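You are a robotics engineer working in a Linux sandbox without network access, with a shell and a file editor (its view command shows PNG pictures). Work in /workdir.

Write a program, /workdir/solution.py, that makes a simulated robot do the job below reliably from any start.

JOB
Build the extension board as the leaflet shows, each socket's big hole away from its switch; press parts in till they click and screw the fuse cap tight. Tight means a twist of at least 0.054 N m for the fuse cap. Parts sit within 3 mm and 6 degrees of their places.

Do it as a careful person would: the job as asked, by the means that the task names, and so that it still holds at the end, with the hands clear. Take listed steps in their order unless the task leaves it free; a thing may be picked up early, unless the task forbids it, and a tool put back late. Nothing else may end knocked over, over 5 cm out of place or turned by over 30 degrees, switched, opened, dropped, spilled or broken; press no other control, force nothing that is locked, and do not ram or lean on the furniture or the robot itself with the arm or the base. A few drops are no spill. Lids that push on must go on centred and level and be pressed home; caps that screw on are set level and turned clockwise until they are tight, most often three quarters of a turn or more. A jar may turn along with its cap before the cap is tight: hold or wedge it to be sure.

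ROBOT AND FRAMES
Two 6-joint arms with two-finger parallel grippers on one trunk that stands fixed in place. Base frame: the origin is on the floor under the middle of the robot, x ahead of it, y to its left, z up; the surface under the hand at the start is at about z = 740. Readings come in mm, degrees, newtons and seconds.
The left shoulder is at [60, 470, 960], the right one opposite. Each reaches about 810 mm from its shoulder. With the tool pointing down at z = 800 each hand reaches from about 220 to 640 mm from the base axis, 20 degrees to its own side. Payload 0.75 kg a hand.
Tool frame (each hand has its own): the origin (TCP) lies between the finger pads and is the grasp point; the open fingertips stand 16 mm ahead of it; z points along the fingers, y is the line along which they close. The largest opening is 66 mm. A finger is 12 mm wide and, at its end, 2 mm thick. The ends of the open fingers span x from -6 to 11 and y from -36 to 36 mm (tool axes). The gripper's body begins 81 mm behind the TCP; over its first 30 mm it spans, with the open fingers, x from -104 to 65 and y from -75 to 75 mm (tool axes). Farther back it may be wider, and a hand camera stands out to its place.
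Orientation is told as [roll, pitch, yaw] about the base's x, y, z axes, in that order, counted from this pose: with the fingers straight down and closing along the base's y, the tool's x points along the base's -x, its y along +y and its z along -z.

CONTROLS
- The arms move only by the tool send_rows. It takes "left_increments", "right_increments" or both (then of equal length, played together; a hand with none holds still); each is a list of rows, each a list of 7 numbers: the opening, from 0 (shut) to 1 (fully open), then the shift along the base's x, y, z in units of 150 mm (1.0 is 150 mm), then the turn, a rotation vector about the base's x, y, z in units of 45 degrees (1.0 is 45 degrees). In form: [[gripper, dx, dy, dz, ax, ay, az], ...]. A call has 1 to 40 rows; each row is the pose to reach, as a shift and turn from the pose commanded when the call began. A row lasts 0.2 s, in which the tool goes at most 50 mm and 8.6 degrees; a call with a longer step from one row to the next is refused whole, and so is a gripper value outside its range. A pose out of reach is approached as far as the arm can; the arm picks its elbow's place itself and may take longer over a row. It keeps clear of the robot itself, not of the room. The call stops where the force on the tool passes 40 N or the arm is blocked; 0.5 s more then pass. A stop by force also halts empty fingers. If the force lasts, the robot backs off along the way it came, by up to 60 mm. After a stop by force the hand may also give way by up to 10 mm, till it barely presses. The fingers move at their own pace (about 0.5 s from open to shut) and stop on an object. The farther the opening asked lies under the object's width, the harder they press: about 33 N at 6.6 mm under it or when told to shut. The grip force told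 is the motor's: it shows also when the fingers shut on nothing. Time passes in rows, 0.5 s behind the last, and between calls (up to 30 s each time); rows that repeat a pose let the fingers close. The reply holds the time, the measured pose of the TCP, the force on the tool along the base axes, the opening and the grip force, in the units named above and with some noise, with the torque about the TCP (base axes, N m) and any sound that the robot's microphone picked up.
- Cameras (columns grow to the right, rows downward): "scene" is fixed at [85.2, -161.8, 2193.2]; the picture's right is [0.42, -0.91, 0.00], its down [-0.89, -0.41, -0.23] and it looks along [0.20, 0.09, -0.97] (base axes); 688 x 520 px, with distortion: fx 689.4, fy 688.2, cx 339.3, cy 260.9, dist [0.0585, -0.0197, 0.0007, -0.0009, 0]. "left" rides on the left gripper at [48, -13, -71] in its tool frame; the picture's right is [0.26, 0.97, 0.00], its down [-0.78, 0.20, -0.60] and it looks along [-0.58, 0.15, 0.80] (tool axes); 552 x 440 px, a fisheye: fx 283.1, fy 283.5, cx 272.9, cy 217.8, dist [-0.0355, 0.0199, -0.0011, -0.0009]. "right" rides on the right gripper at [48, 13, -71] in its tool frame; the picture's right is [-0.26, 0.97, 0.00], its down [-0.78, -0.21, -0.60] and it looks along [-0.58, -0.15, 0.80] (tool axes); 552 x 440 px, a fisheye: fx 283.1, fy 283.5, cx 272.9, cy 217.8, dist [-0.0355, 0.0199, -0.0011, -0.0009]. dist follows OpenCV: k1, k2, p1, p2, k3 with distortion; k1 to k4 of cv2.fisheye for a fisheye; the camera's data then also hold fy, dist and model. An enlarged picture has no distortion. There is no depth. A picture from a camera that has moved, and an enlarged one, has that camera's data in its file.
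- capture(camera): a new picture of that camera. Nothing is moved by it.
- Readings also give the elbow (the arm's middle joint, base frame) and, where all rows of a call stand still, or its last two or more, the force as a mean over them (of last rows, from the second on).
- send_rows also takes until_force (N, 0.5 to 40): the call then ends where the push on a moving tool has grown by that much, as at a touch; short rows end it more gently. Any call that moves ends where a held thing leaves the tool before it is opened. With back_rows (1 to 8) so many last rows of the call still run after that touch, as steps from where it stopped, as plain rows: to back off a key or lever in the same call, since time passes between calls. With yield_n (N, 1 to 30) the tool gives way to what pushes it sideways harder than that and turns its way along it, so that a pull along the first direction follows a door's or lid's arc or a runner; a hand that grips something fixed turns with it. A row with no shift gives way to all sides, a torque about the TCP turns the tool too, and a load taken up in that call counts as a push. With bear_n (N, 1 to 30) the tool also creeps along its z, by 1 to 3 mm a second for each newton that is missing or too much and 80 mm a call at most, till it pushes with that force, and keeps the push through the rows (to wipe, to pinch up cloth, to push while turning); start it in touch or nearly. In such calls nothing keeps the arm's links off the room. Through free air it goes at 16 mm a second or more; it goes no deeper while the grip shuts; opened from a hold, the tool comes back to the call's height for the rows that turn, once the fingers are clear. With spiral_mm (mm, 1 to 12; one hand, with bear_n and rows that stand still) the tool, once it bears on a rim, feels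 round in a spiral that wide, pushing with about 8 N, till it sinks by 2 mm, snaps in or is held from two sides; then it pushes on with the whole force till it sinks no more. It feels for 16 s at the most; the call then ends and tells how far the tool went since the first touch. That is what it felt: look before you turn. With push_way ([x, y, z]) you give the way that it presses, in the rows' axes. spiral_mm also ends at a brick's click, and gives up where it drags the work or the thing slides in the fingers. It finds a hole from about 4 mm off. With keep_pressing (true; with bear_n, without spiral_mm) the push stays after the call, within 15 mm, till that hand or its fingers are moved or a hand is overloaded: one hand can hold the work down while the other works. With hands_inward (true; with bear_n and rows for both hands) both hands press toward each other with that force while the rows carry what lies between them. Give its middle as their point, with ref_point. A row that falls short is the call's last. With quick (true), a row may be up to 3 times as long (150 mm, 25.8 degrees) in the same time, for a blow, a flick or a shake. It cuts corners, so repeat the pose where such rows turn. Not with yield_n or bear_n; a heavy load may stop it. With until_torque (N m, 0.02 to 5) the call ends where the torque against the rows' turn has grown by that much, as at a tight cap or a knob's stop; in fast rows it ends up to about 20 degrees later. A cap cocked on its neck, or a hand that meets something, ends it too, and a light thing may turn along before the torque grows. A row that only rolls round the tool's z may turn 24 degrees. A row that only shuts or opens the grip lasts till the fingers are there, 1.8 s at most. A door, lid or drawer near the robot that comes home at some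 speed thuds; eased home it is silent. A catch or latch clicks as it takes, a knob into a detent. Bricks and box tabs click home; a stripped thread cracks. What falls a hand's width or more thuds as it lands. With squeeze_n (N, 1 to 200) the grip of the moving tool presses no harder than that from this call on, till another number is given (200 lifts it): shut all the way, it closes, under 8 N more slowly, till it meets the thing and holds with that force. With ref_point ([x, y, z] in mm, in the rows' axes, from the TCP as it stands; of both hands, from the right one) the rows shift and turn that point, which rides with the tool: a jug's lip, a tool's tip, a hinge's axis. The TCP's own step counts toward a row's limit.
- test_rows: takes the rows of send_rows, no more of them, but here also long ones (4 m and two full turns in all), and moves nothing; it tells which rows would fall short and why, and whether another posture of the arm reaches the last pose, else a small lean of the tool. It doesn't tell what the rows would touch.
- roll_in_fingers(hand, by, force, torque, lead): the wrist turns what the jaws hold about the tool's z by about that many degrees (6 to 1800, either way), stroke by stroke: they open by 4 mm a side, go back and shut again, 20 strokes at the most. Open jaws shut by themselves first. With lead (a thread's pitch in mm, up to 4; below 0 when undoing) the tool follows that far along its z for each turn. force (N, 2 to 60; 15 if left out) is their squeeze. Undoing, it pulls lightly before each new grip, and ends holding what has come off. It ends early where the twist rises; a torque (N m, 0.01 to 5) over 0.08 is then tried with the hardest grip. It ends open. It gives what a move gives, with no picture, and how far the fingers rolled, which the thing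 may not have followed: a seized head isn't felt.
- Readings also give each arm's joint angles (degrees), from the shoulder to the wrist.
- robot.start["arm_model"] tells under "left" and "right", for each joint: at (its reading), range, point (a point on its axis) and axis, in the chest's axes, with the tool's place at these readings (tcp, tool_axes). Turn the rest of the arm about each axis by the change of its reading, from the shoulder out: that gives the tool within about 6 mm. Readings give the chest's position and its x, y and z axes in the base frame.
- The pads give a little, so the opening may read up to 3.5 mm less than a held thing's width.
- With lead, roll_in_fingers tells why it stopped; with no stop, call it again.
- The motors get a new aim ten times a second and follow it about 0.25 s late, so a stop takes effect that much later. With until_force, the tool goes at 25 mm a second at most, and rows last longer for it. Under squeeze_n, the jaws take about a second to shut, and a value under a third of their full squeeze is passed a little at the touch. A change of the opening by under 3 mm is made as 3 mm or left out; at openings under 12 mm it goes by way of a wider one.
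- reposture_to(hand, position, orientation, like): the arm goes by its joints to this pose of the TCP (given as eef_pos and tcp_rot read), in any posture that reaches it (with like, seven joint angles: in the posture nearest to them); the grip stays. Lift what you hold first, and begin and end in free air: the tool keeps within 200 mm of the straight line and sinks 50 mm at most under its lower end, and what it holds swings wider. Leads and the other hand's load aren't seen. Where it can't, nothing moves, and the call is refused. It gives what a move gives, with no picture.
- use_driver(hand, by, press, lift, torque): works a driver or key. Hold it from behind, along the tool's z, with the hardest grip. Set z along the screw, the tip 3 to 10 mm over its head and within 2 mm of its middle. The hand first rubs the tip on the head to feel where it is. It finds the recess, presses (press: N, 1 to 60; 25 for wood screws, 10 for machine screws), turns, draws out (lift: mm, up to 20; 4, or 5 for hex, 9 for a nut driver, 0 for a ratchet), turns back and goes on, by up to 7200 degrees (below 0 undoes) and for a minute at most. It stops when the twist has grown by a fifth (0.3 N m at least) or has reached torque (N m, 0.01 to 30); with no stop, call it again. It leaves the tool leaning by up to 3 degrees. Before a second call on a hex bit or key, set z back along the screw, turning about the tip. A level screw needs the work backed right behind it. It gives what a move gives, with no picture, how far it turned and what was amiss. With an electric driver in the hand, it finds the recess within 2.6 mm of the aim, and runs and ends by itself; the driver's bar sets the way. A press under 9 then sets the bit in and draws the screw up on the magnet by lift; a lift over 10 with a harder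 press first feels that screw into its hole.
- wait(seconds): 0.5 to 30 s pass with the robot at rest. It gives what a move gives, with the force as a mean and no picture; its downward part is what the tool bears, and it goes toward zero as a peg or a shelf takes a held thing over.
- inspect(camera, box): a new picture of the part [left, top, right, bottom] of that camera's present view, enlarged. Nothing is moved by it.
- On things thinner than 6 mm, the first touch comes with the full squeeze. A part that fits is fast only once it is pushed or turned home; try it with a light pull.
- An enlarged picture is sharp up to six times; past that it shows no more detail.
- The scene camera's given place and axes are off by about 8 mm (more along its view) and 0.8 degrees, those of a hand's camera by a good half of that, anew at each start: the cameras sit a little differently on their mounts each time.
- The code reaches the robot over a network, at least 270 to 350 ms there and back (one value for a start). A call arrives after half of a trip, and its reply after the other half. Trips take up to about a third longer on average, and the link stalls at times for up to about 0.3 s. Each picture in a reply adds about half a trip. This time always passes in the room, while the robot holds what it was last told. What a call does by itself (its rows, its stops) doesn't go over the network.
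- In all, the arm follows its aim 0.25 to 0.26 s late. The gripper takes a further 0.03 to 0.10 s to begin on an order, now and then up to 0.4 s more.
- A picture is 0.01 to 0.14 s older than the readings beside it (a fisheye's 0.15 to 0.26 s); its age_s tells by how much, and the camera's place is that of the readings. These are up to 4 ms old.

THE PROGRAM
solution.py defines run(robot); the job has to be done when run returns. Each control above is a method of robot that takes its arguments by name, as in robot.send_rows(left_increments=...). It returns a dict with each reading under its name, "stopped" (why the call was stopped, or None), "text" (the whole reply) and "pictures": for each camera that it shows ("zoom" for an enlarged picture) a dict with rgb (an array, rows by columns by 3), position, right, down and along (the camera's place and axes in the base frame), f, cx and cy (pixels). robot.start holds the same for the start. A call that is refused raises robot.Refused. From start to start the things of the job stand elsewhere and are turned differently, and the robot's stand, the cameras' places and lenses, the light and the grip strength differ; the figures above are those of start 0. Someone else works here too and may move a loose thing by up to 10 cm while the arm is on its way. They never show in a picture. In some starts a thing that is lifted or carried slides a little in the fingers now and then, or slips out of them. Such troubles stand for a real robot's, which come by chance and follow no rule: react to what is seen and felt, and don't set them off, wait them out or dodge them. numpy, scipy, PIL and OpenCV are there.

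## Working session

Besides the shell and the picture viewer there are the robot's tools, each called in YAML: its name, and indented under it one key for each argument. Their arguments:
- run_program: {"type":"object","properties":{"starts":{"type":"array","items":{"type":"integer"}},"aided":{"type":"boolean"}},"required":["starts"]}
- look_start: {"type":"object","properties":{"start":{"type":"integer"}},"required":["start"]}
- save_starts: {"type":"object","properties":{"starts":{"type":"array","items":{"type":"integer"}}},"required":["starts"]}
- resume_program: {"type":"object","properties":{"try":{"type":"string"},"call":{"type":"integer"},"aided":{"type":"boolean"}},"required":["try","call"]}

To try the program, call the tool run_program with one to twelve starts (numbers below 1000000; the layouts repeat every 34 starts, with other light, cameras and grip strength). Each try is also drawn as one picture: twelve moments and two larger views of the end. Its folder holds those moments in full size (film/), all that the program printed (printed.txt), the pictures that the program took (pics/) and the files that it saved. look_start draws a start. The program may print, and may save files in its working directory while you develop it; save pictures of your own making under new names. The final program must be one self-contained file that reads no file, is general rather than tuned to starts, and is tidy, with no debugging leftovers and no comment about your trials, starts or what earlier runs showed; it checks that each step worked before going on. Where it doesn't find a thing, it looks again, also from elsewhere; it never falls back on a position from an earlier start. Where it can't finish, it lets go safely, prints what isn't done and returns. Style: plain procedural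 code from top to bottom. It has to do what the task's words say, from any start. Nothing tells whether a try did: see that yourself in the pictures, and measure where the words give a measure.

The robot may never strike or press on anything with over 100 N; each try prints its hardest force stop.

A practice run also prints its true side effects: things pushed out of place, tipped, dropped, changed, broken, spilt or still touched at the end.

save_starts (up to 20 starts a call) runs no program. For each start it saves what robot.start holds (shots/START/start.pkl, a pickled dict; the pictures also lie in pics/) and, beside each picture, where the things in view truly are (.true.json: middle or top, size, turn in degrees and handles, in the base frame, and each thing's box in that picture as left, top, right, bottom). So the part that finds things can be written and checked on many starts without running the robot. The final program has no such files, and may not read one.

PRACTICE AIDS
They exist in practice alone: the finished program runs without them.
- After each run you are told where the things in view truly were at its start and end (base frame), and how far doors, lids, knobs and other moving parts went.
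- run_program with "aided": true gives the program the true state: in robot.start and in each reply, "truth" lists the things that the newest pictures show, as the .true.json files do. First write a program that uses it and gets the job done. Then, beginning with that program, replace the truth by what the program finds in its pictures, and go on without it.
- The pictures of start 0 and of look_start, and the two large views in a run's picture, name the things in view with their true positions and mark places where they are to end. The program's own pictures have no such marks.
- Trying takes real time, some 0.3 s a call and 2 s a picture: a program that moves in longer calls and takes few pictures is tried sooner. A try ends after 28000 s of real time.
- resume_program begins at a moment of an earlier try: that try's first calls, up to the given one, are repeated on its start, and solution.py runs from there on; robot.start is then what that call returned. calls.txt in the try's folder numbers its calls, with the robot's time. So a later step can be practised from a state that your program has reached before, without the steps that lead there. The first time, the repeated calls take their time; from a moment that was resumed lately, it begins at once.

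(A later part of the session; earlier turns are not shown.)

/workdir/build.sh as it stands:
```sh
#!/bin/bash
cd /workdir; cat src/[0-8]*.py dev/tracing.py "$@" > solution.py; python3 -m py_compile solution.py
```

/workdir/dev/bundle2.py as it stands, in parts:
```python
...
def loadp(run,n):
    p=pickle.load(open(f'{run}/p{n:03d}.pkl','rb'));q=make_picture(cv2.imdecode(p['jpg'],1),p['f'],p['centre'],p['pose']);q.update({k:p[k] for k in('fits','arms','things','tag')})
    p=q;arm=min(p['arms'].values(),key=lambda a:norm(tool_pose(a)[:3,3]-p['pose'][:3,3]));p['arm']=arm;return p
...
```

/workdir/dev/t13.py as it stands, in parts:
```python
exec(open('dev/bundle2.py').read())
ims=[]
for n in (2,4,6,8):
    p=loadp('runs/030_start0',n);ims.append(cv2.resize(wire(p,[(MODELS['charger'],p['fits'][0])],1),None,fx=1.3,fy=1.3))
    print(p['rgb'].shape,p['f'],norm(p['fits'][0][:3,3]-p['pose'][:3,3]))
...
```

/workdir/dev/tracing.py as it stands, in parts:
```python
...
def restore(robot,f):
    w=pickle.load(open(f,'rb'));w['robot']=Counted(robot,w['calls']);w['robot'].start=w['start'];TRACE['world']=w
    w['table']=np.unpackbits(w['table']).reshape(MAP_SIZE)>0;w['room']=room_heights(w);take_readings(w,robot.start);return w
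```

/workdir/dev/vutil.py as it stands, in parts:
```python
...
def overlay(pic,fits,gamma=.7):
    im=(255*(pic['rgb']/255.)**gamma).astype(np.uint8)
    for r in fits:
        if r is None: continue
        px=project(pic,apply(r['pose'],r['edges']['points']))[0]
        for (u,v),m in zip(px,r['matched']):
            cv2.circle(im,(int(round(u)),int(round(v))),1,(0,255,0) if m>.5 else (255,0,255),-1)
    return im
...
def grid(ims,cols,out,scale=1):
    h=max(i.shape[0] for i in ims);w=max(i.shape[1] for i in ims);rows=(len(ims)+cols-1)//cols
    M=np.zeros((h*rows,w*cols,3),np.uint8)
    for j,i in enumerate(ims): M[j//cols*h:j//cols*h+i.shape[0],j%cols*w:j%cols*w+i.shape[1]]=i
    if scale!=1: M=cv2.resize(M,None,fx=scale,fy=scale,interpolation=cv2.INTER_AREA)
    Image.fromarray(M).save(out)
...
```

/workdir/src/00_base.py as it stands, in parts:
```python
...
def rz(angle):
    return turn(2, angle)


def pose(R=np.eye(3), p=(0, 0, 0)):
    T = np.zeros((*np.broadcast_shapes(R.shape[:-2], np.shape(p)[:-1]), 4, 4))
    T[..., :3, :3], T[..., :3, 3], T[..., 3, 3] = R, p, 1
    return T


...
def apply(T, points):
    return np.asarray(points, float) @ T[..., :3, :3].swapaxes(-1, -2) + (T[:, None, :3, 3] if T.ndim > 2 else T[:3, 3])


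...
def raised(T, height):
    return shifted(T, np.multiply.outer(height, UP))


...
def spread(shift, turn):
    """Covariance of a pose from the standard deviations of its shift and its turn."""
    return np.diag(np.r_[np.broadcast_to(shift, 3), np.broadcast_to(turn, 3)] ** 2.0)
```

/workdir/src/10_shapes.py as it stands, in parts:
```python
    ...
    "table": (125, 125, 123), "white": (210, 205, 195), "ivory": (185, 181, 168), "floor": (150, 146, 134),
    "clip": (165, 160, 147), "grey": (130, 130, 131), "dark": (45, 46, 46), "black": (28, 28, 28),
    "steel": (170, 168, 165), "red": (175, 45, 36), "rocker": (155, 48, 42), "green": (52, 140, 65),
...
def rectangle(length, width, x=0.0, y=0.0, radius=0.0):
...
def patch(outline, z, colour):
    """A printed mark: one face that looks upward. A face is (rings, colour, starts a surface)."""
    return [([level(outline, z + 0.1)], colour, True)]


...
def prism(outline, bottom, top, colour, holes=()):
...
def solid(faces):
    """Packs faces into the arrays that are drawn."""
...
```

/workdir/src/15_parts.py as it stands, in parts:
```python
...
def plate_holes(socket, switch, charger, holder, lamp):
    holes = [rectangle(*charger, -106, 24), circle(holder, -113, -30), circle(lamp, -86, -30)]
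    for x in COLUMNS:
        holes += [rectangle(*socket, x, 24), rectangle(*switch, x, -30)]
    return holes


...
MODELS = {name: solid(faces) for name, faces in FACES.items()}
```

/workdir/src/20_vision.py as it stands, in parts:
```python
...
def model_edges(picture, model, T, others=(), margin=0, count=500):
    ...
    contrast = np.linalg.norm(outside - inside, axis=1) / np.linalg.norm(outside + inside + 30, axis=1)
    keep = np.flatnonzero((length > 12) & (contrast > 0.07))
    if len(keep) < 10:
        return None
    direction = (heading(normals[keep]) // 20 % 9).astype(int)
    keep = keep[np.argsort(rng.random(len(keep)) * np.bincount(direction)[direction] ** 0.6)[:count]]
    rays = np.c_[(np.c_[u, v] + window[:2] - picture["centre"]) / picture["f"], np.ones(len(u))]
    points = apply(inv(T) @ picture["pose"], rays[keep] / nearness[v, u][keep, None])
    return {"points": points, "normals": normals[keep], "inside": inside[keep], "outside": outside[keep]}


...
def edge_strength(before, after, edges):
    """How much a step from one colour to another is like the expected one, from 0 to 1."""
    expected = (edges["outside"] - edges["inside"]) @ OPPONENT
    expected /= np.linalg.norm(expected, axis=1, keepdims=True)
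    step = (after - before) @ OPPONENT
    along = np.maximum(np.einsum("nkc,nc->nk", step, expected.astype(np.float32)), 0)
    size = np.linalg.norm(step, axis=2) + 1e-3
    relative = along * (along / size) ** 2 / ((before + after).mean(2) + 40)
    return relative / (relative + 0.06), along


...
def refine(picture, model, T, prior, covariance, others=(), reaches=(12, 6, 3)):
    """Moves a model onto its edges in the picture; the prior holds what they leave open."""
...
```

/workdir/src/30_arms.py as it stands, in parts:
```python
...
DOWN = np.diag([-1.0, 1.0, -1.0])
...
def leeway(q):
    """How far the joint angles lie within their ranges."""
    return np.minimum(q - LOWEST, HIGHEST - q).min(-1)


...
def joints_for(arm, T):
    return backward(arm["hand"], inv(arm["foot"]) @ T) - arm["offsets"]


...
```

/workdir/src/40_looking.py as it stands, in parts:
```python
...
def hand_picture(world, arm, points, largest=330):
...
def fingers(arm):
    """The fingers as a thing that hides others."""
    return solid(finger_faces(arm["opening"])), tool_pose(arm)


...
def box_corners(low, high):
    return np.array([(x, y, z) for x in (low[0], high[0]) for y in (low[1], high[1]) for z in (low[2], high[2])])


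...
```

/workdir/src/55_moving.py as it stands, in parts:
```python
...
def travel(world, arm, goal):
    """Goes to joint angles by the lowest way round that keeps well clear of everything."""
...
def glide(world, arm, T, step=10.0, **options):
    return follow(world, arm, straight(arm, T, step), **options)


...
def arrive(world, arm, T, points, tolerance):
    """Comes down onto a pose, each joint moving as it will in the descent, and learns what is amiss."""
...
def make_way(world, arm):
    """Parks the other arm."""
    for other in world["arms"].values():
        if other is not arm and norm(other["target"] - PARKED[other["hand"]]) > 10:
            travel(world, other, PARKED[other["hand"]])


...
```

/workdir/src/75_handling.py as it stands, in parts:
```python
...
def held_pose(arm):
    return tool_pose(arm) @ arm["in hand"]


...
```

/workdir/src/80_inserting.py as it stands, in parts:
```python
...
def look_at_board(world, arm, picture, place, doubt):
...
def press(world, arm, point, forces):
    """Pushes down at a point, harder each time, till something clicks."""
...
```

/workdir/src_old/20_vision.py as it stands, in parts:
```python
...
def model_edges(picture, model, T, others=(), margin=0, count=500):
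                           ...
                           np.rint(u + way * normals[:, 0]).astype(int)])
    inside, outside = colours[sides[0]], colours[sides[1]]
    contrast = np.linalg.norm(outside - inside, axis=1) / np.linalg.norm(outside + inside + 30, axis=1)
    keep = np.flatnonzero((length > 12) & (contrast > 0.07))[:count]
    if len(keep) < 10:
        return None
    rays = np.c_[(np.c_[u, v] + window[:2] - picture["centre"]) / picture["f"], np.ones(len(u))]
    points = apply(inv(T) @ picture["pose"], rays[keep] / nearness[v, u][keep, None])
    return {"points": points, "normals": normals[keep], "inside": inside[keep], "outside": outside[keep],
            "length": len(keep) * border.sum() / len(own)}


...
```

View /workdir/v/a.png

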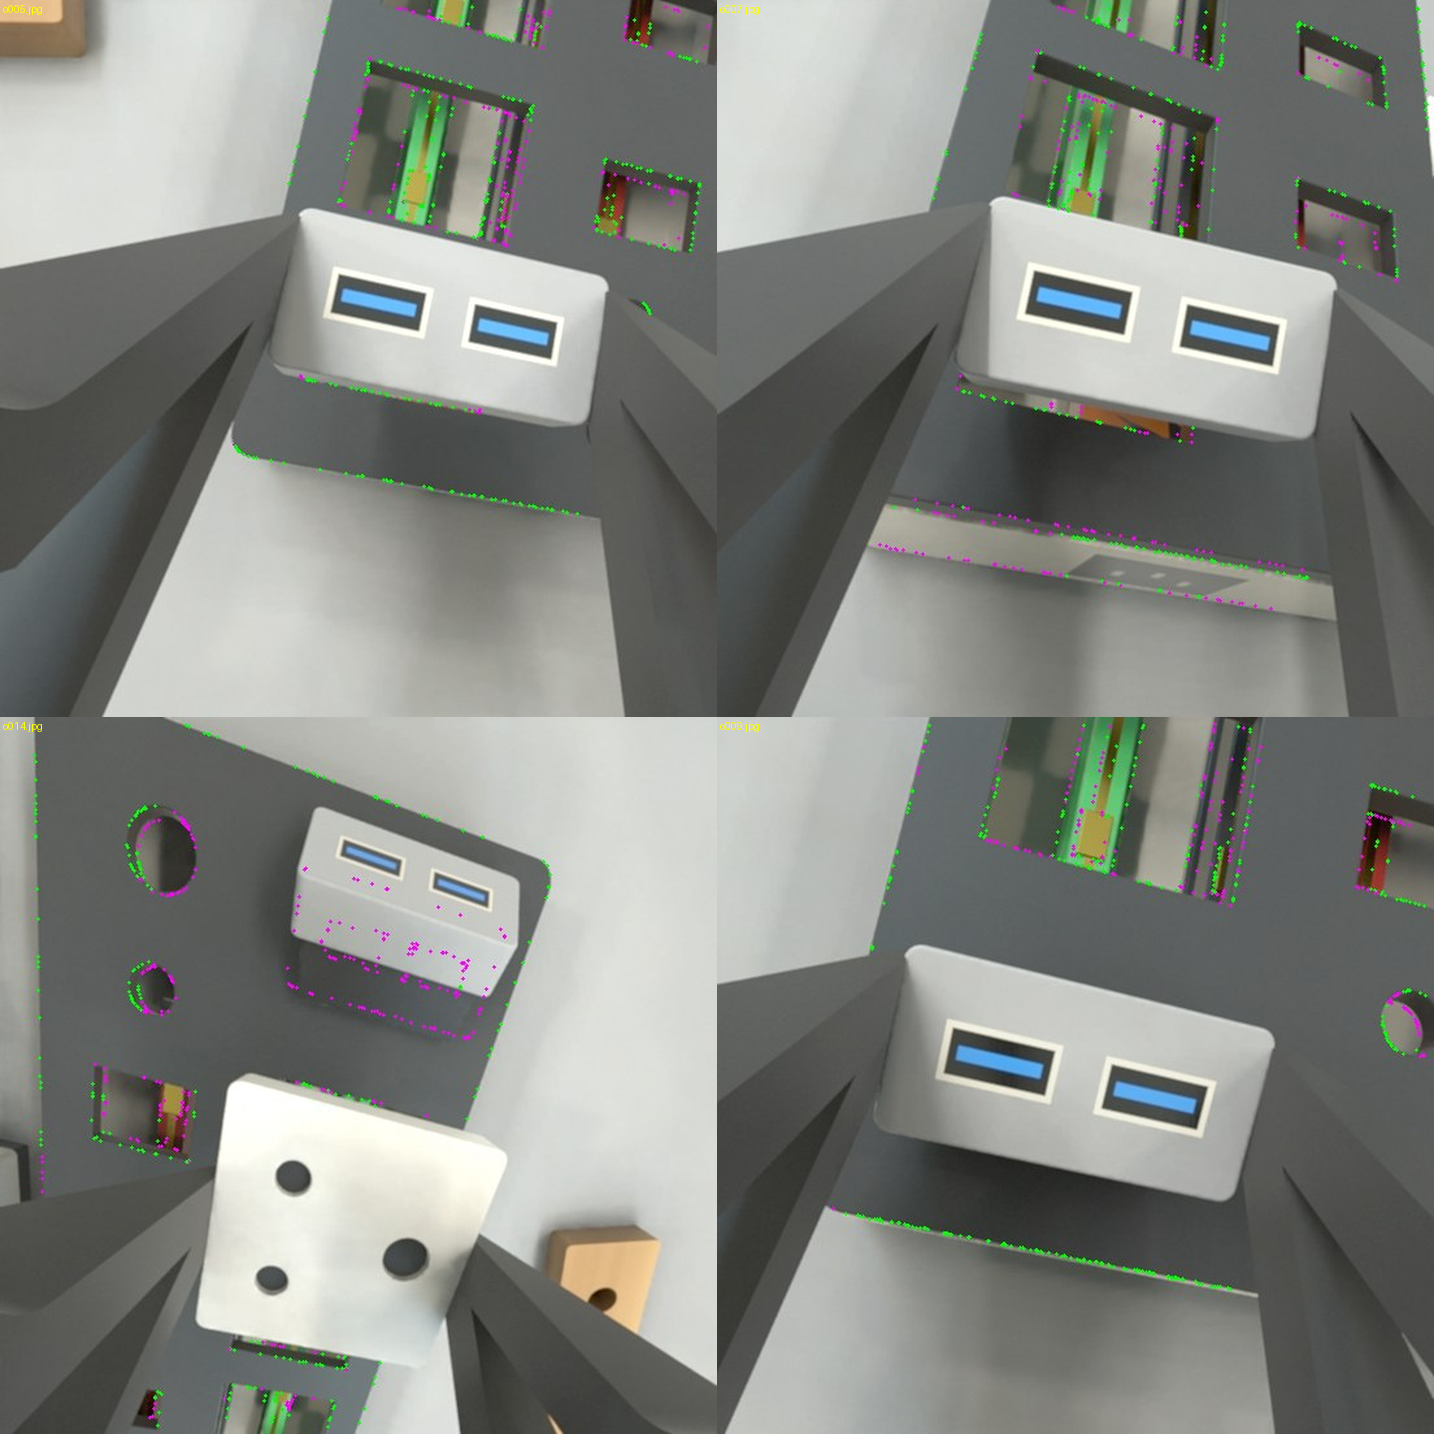

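```bash
cd /workdir && python3 - <<'E'
import re
s=open('src/20_vision.py').read()
s=s.replace('''    return {"points": points, "normals": normals[keep], "inside": inside[keep], "outside": outside[keep]}''','''    return {"points": points, "normals": normals[keep], "inside": inside[keep], "outside": outside[keep],
            "faint": contrast[keep] < 0.2}''')
s=s.replace('''    """How much a step from one colour to another is like the expected one, from 0 to 1."""''','''    """How much a step in colour is like the expected one, from 0 to 1. Light can reverse a faint one."""''')
s=s.replace('''    along = np.maximum(np.einsum("nkc,nc->nk", step, expected.astype(np.float32)), 0)
''','''    along = np.einsum("nkc,nc->nk", step, expected.astype(np.float32))
    along = np.maximum(along, along * np.float32(-0.6 * edges["faint"][:, None]))
''')
open('src/20_vision.py','w').write(s)
s=open('src/10_shapes.py').read()
s=s.replace('''"clip": (165, 160, 147),''','''"shade": (68, 67, 63), "clip": (165, 160, 147),''')
open('src/10_shapes.py','w').write(s)
E
cat > dev/t14.py <<'E'
exec(open('dev/bundle2.py').read())
P=[loadp('runs/030_start0',n) for n in (5,7,9,10,14,16,18)]
def model(t,top=41):
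    f=prism(rectangle(268,112,radius=4.8),0,34,'ivory',[rectangle(260.3,104.3)])+patch(rectangle(260,104),20,'shade')
    f+=prism(rectangle(268,112,radius=4.5),34,top,'dark',[rectangle(260,104)])[1:]
    f+=prism(rectangle(267.9,111.9,radius=4.5),top-t,top,'dark',plate_holes((37,41),(19,26),(19,41),15,11))
    return solid(f)
for t in (3,4,5,6,7):
    m=model(t);out=[];ims=[]
    for p in P:
        arm=p['arm'];oth=[fingers(arm)]+([(MODELS[arm['held']['kind']],held_pose(arm))] if arm['held'] else [])
        T=p['fits'][0];f=refine(p,m,T,T,spread(2,.5),oth,(6,3,3));out.append((f['score'],f['pose'][2,3]));ims.append(overlay(p,[f]))
    print(t,np.array(out).T)
    if t==5: grid([ims[k] for k in (0,1,2,4)],2,'v/a.png',1.3)
E
python3 dev/t14.py
```

```text
3 [[  0.64   0.63   0.72   0.59   0.56   0.58   0.41]
 [739.58 740.45 740.36 740.78 739.64 739.91 738.58]]
4 [[  0.63   0.62   0.73   0.55   0.57   0.55   0.43]
 [739.58 740.27 740.34 740.77 739.76 739.83 739.04]]
5 [[  0.74   0.71   0.84   0.59   0.62   0.54   0.47]
 [739.45 740.07 740.27 740.27 739.65 739.76 739.48]]
6 [[  0.68   0.69   0.87   0.62   0.67   0.54   0.58]
 [739.98 740.67 740.67 740.88 739.88 739.96 740.29]]
7 [[  0.64   0.6    0.78   0.57   0.58   0.54   0.5 ]
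 [739.84 740.5  740.31 740.51 740.07 740.18 739.9 ]]
```

View /workdir/v/a.png

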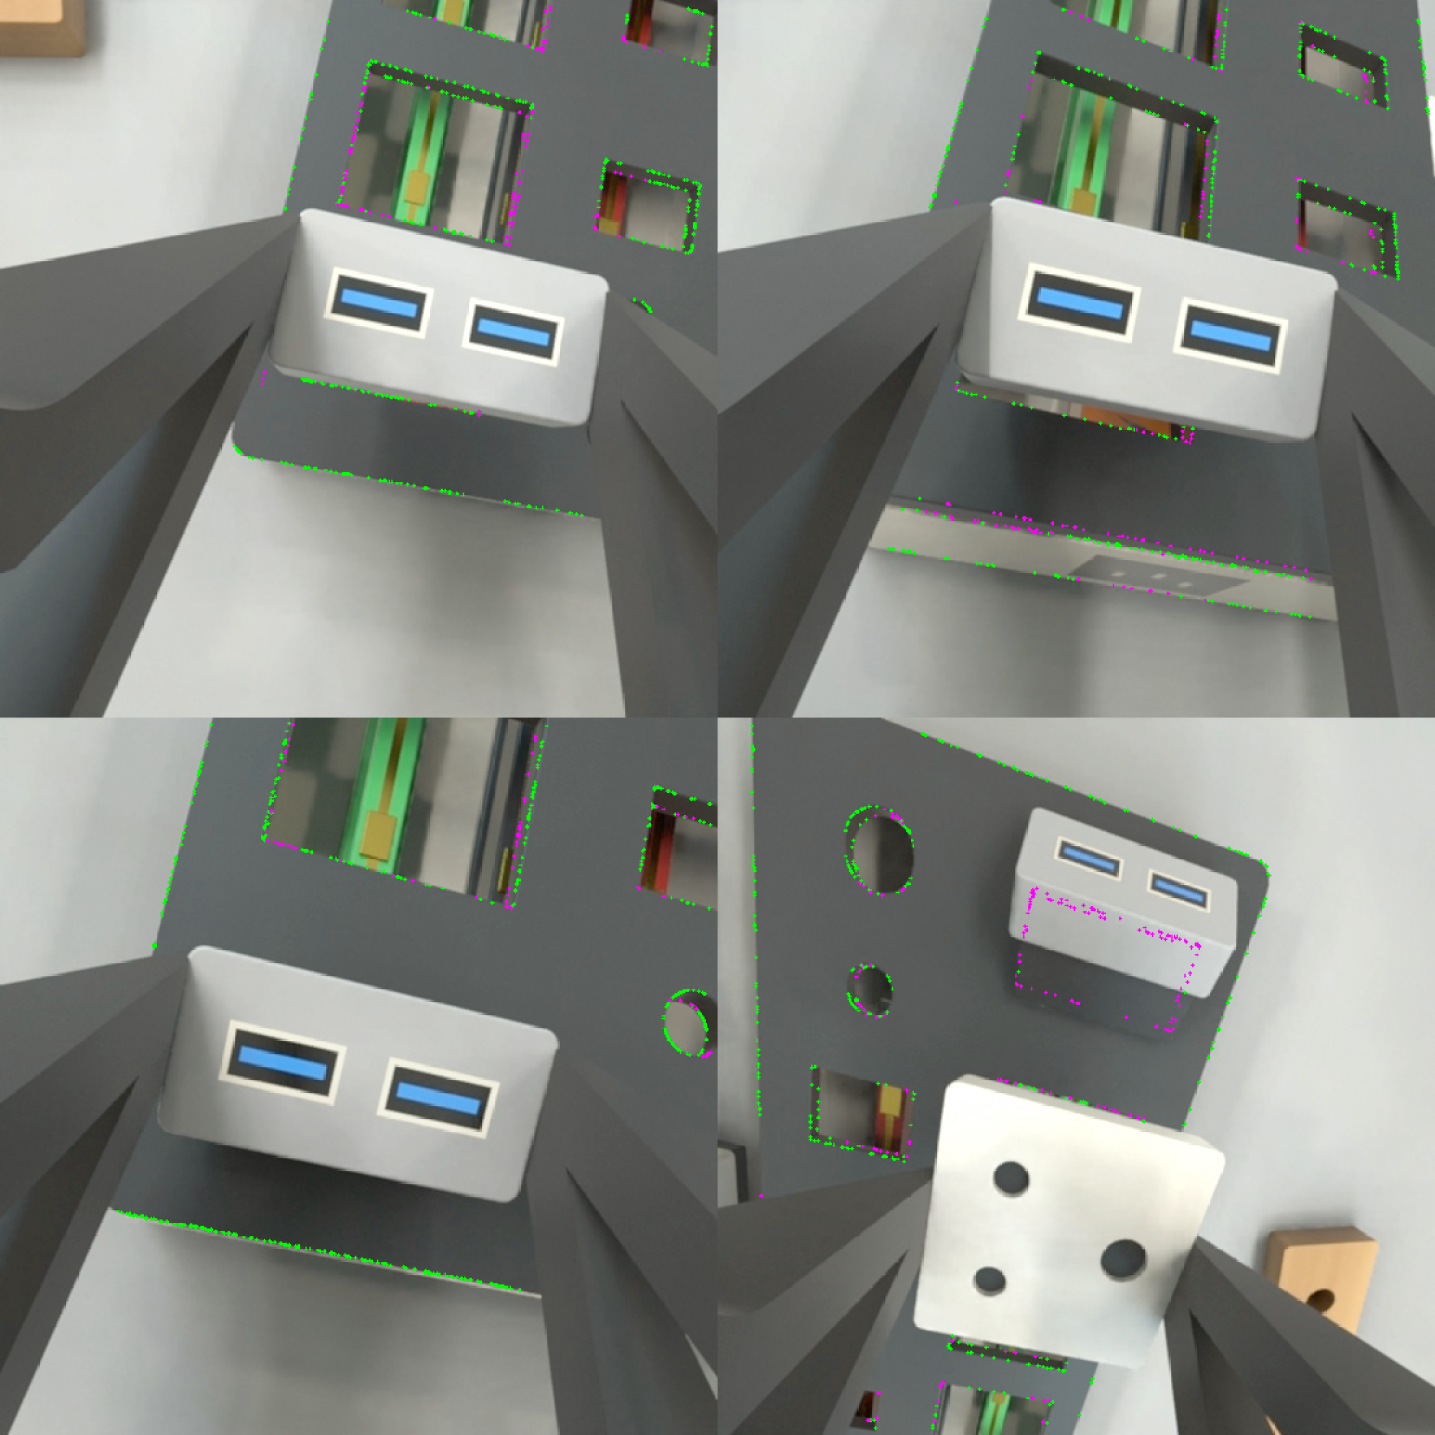

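```bash
cd /workdir && grep -h "heard\|ROBOT" runs/02[5-9]*/printed.txt | head -20; grep -n "press" runs/026_start0/printed.txt; cat > dev/e24.py <<'E'
def poke(world,arm,p,forces=(8,16,22,28,34)):
    B=world['board']['pose'];P=apply(B,p)
    best=None
    for yaw in range(0,360,15):
        R=rz(yaw)@DOWN;T=pose(R,P-R@(2.8,0,16));q=joints_for(arm,T)
        c=abs(q[5])-3*min(leeway(q),15)
        if best is None or c<best[0]: best=(c,T,q)
    T=best[1];print('q',best[2])
    arm['grip']=0
    travel(world,arm,joints_for(arm,raised(T,40)))
    pic=hand_picture(world,arm,apply(B,box_corners(np.subtract(p,70),np.add(p,(70,70,0)))))
    look_at_board(world,arm,pic,pose(p=p),3)
    P=apply(world['board']['pose'],p);T=pose(T[:3,:3],P-T[:3,:3]@(2.8,0,16))
    arrive(world,arm,raised(T,4),np.array([(0,0,16)]),1.5)
    glide(world,arm,T,3)
    print(press(world,arm,P,forces))
    glide(world,arm,raised(T,40))
def run(robot):
    world=restore(robot,'/workdir/runs/026_start0/ck_done4.pkl')
    arm=world['arms']['left'];make_way(world,arm)
    for p in ((22,-7,41),(-80,-7,41),(74,-7,41)):
        poke(world,arm,p)
E
./build.sh dev/ins.py dev/e24.py
```

```text
[228] ROBOT send_rows heard: snap
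36:[105] press 6 [ 1.36 -0.49  0.99 -0.2  -0.48  0.  ] [ 6.6 -7.6  7.3] 
37:[106] pressed False [ 0.21  1.41 -0.03  0.38 -0.18 -0.01] 
63:[137] press 6 [ 0.92 -1.89  2.37  0.27 -1.27 -0.13] [ 2.7 -5.1 -0.8] 
64:[138] pressed False [ 1.52  1.06  1.77  0.88  0.09 -0.06] 
103:[185] press 6 [ 2.22 -0.38  1.18 -0.15 -0.24  0.09] [ 2.1 -2.5 11.2] 
104:[186] pressed False [-0.04  2.01  0.47  0.14 -0.04 -0.02] 
133:[225] press 6 [ 1.82 -0.07  1.62  0.02 -0.22 -0.08] [-1.6  2.3 10. ] 
134:[226] press 12 [ 1.82 -0.19  1.33  0.02 -0.32 -0.08] [ 1.   0.  17.4] 
135:[227] press 18 [ 1.91 -0.29  1.03  0.02 -0.31 -0.18] [ 3.7 -1.9 22.9] 
137:[228] press 24 [ 2.08  0.22 -0.07  0.02 -0.2  -0.19] [ 2.3 -0.6 25.1] 
138:[229] press 30 [ 2.05  0.21 -0.2  -0.08 -0.2  -0.1 ] [ 2.1 -0.8 30.7] 
139:[230] pressed False [-0.56  2.36 -0.28  0.21  0.03 -0.09] 
208:[344] press 6 [ 0.56 -0.55  1.24 -0.41 -0.38  0.07] [ 5.7 -7.   1.3] 
209:[345] press 12 [ 0.08 -0.03  0.85 -0.31 -0.28  0.07] [ 4.1 -4.3  3.9] 
210:[346] press 18 [ 0.64 -0.05 -0.16 -0.42 -0.37  0.05] [  9.7 -11.4   9.3] 
211:[347] press 24 [ 0.44 -0.05 -0.36 -0.42 -0.37  0.05] [ 5.1 -5.5 13.2] 
212:[348] press 30 [ 0.44 -0.07 -0.55 -0.42 -0.47  0.05] [ 10.7 -10.   21.8] 
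213:[349] pressed False [-0.51  0.28  1.54  0.28 -0.19 -0.11] 
```

resume_program:
  try: "026_start0"
  call: 355

```text
start 0: the program crashed; ended at 763 s after 26 calls; force stops 1, the hardest at 44 N; side effects: none; picture: runs/031_start0/film.png
truly, at the start (base frame, mm): board shell middle [438.0, 24.0, 757.0], turned -91.0 degrees; earth rail middle [377.0, 322.0, 748.0], turned -67.0 degrees; neutral rail middle [305.0, 364.0, 748.0], turned 87.0 degrees; live rail middle [247.0, 272.0, 748.0], turned 89.0 degrees; surge guard middle [242.0, -253.0, 748.0], turned 26.0 degrees; grid frame middle [564.0, 444.0, 746.0], turned -69.0 degrees; socket module middle [594.0, 174.0, 754.0], turned 115.0 degrees; switch module middle [458.0, -195.0, 751.0], turned 3.0 degrees; socket module middle [311.0, 103.0, 754.0], turned -75.0 degrees; switch module middle [285.0, -402.0, 751.0], turned 12.0 degrees; socket module middle [333.0, 35.0, 754.0], turned 176.0 degrees; switch module middle [342.0, -306.0, 751.0], turned 134.0 degrees; socket module middle [325.0, -158.0, 754.0], turned 103.0 degrees; switch module middle [387.0, -382.0, 751.0], turned -23.0 degrees; charging module middle [303.0, -91.0, 751.0], turned -168.0 degrees; pilot lamp middle [556.0, 267.0, 747.0], turned 33.0 degrees
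truly, at the end (base frame, mm): board shell middle [423.0, 25.0, 757.0], turned -93.0 degrees; earth rail middle [449.0, 3.0, 754.0], turned 87.0 degrees; neutral rail middle [422.0, 5.0, 754.0], turned -93.0 degrees; live rail middle [395.0, 7.0, 754.0], turned -93.0 degrees; cartridge fuse middle [596.0, -76.0, 760.0], turned -77.0 degrees; surge guard middle [430.0, 133.0, 754.0], turned 86.0 degrees; grid frame middle [423.0, 25.0, 775.0], turned -93.0 degrees; socket module middle [594.0, 174.0, 754.0], turned 115.0 degrees; switch module middle [458.0, -195.0, 751.0], turned 3.0 degrees; socket module middle [311.0, 103.0, 754.0], turned -75.0 degrees; switch module middle [285.0, -402.0, 751.0], turned 12.0 degrees; socket module middle [333.0, 35.0, 754.0], turned 176.0 degrees; switch module middle [342.0, -306.0, 751.0], turned 134.0 degrees; socket module middle [325.0, -158.0, 754.0], turned 103.0 degrees; switch module middle [387.0, -382.0, 751.0], turned -23.0 degrees; charging module middle [303.0, -91.0, 751.0], turned -168.0 degrees
q [-51.49  58.9   43.51  -5.25  75.31   5.78]
[358] board 0.53 [ 0.36 -0.67 -0.9   0.15  0.44 -0.1 ] #1
[362] press 8 [ 0.37 -0.42  1.28 -0.26 -0.25 -0.2 ] [ 4.  -4.8 15.4] 
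[363] press 16 [-0.17 -0.43  0.65 -0.44 -0.36 -0.15] [-0.2  0.8 20.8] 
[364] ROBOT send_rows heard: snap
[364] press 22 [-0.06 -0.32 -0.23 -0.35 -0.3  -0.24] [-0.3  1.5 25.7] 
True
q [-43.95  42.13  76.71  -5.36  58.91  -1.54]
[369] board 0.54 [-0.26  0.38 -1.52  0.07  0.06  0.05] #2
[372] press 8 [-0.4   0.19  1.94  0.04 -0.03 -0.06] [-2.1  2.4 12.7] 
[373] press 16 [-0.37  0.08  1.67  0.11 -0.1  -0.05] [ 0.   0.6 22. ] 
[374] press 22 [-0.51  0.19  1.35  0.03 -0.03 -0.06] [-1.3  1.6 27.5] 
[375] press 28 [-0.42  0.17  1.23 -0.04 -0.1  -0.07] [ 1.4 -2.4 35.8] 
[376] ROBOT send_rows stopped in row 3 (left hand): the force on the tool passed its limit at 44 N (the readings are from after the stop); the commanded pose is now the measured one
[376] press 34 [ 1.07  1.34  2.16 -0.02 -0.23 -0.07] [0.2 0.  4.7] 
False
q [-54.6   75.38  11.14  -5.22  91.18   2.58]
[381] board 0.29 [ 8.84 -9.89  0.67  0.13 -0.34 -0.4 ] #3
Traceback (most recent call last):
  File "solution.py", line 1833, in run
    poke(world,arm,p)
    ~~~~^^^^^^^^^^^^^
  File "solution.py", line 1823, in poke
    look_at_board(world,arm,pic,pose(p=p),3)
    ~~~~~~~~~~~~~^^^^^^^^^^^^^^^^^^^^^^^^^^^
  File "solution.py", line 1624, in look_at_board
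    raise Setback("the board isn't where it was")
<run_path>.Setback: the board isn't where it was
```

```bash
cd /workdir && python3 - <<'E'
s=open('dev/e24.py').read()
s=s[:s.index('def run')]
open('dev/poke.py','w').write(s)
open('dev/e25.py','w').write('''
def run(robot):
    world=restore(robot,'/workdir/runs/026_start0/ck_done2.pkl')
    arm=world['arms']['left'];make_way(world,arm)
    for p in ((-6,-27,22),(-6,0,22)):
        poke(world,arm,p)
''')
E
./build.sh dev/ins.py dev/poke.py dev/e25.py
```

```text
(no output)
```

resume_program:
  try: "026_start0"
  call: 189

```text
start 0: the program ran to its end; ended at 481 s after 26 calls; force stops 2, the hardest at 43 N; side effects: none; picture: runs/032_start0/film.png
truly, at the start (base frame, mm): board shell middle [438.0, 24.0, 757.0], turned -91.0 degrees; earth rail middle [377.0, 322.0, 748.0], turned -67.0 degrees; neutral rail middle [305.0, 364.0, 748.0], turned 87.0 degrees; live rail middle [247.0, 272.0, 748.0], turned 89.0 degrees; surge guard middle [242.0, -253.0, 748.0], turned 26.0 degrees; grid frame middle [564.0, 444.0, 746.0], turned -69.0 degrees; socket module middle [594.0, 174.0, 754.0], turned 115.0 degrees; switch module middle [458.0, -195.0, 751.0], turned 3.0 degrees; socket module middle [311.0, 103.0, 754.0], turned -75.0 degrees; switch module middle [285.0, -402.0, 751.0], turned 12.0 degrees; socket module middle [333.0, 35.0, 754.0], turned 176.0 degrees; switch module middle [342.0, -306.0, 751.0], turned 134.0 degrees; socket module middle [325.0, -158.0, 754.0], turned 103.0 degrees; switch module middle [387.0, -382.0, 751.0], turned -23.0 degrees; charging module middle [303.0, -91.0, 751.0], turned -168.0 degrees; pilot lamp middle [556.0, 267.0,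 747.0], turned 33.0 degrees
truly, at the end (base frame, mm): board shell middle [427.0, 23.0, 757.0], turned -94.0 degrees; earth rail middle [453.0, 2.0, 754.0], turned 86.0 degrees; neutral rail middle [426.0, 3.0, 754.0], turned -94.0 degrees; live rail middle [399.0, 5.0, 754.0], turned -94.0 degrees; cartridge fuse middle [596.0, -76.0, 760.0], turned -77.0 degrees; surge guard middle [242.0, -253.0, 748.0], turned 26.0 degrees; grid frame middle [564.0, 444.0, 746.0], turned -69.0 degrees; socket module middle [594.0, 174.0, 754.0], turned 115.0 degrees; switch module middle [458.0, -195.0, 751.0], turned 3.0 degrees; socket module middle [311.0, 103.0, 754.0], turned -75.0 degrees; switch module middle [285.0, -402.0, 751.0], turned 12.0 degrees; socket module middle [333.0, 35.0, 754.0], turned 176.0 degrees; switch module middle [342.0, -306.0, 751.0], turned 134.0 degrees; socket module middle [325.0, -158.0, 754.0], turned 103.0 degrees; switch module middle [387.0, -382.0, 751.0], turned -23.0 degrees; charging module middle [303.0, -91.0, 751.0], turned -168.0 degrees
q [-51.    52.41  60.31  -5.28  65.     6.34]
[192] board 0.74 [ 0.41  0.44 -0.74 -0.5   0.45 -0.04] #1
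[195] press 8 [-1.21 -0.75  1.25 -0.34 -0.2  -0.06] [ 3.  -3.6 15.5] 
[196] press 16 [-1.47 -0.73  1.08 -0.17 -0.1  -0.04] [ 0.7  0.3 19.1] 
[197] press 22 [-1.57 -0.63  0.88 -0.17 -0.1  -0.04] [-3.4  4.5 24.4] 
[198] press 28 [-1.65 -0.94  0.7  -0.11 -0.18 -0.14] [ 3.1 -3.2 33.2] 
[199] ROBOT send_rows stopped in row 5 (left hand): the force on the tool passed its limit at 43 N (the readings are from after the stop); the commanded pose is now the measured one
[199] press 34 [-3.91 -2.23  1.49 -0.12 -0.19 -0.24] [-0.8 -0.3  1. ] 
False
q [-48.82  56.97  51.35  -5.29  69.4   -6.5 ]
[205] board 0.69 [-0.2   0.21 -0.02 -0.13  0.1  -0.03] #2
[208] press 8 [-0.02 -0.45  1.24 -0.04  0.05 -0.01] [-4.5  5.6 14.7] 
[209] press 16 [-0.17 -0.49  1.01 -0.25 -0.16 -0.06] [-3.   3.8 22.1] 
[210] press 22 [-0.07 -0.59  0.91 -0.25 -0.16 -0.06] [-1.9  2.8 28.8] 
[211] press 28 [-0.06 -0.79  0.81 -0.25 -0.16 -0.16] [ 6.5 -6.6 39.9] 
[212] ROBOT send_rows stopped in row 2 (left hand): the force on the tool passed its limit at 41 N (the readings are from after the stop); the commanded pose is now the measured one
[212] press 34 [-0.14 -0.6   1.54 -0.18 -0.24 -0.05] [-3.9  3.1  1.5] 
False
```

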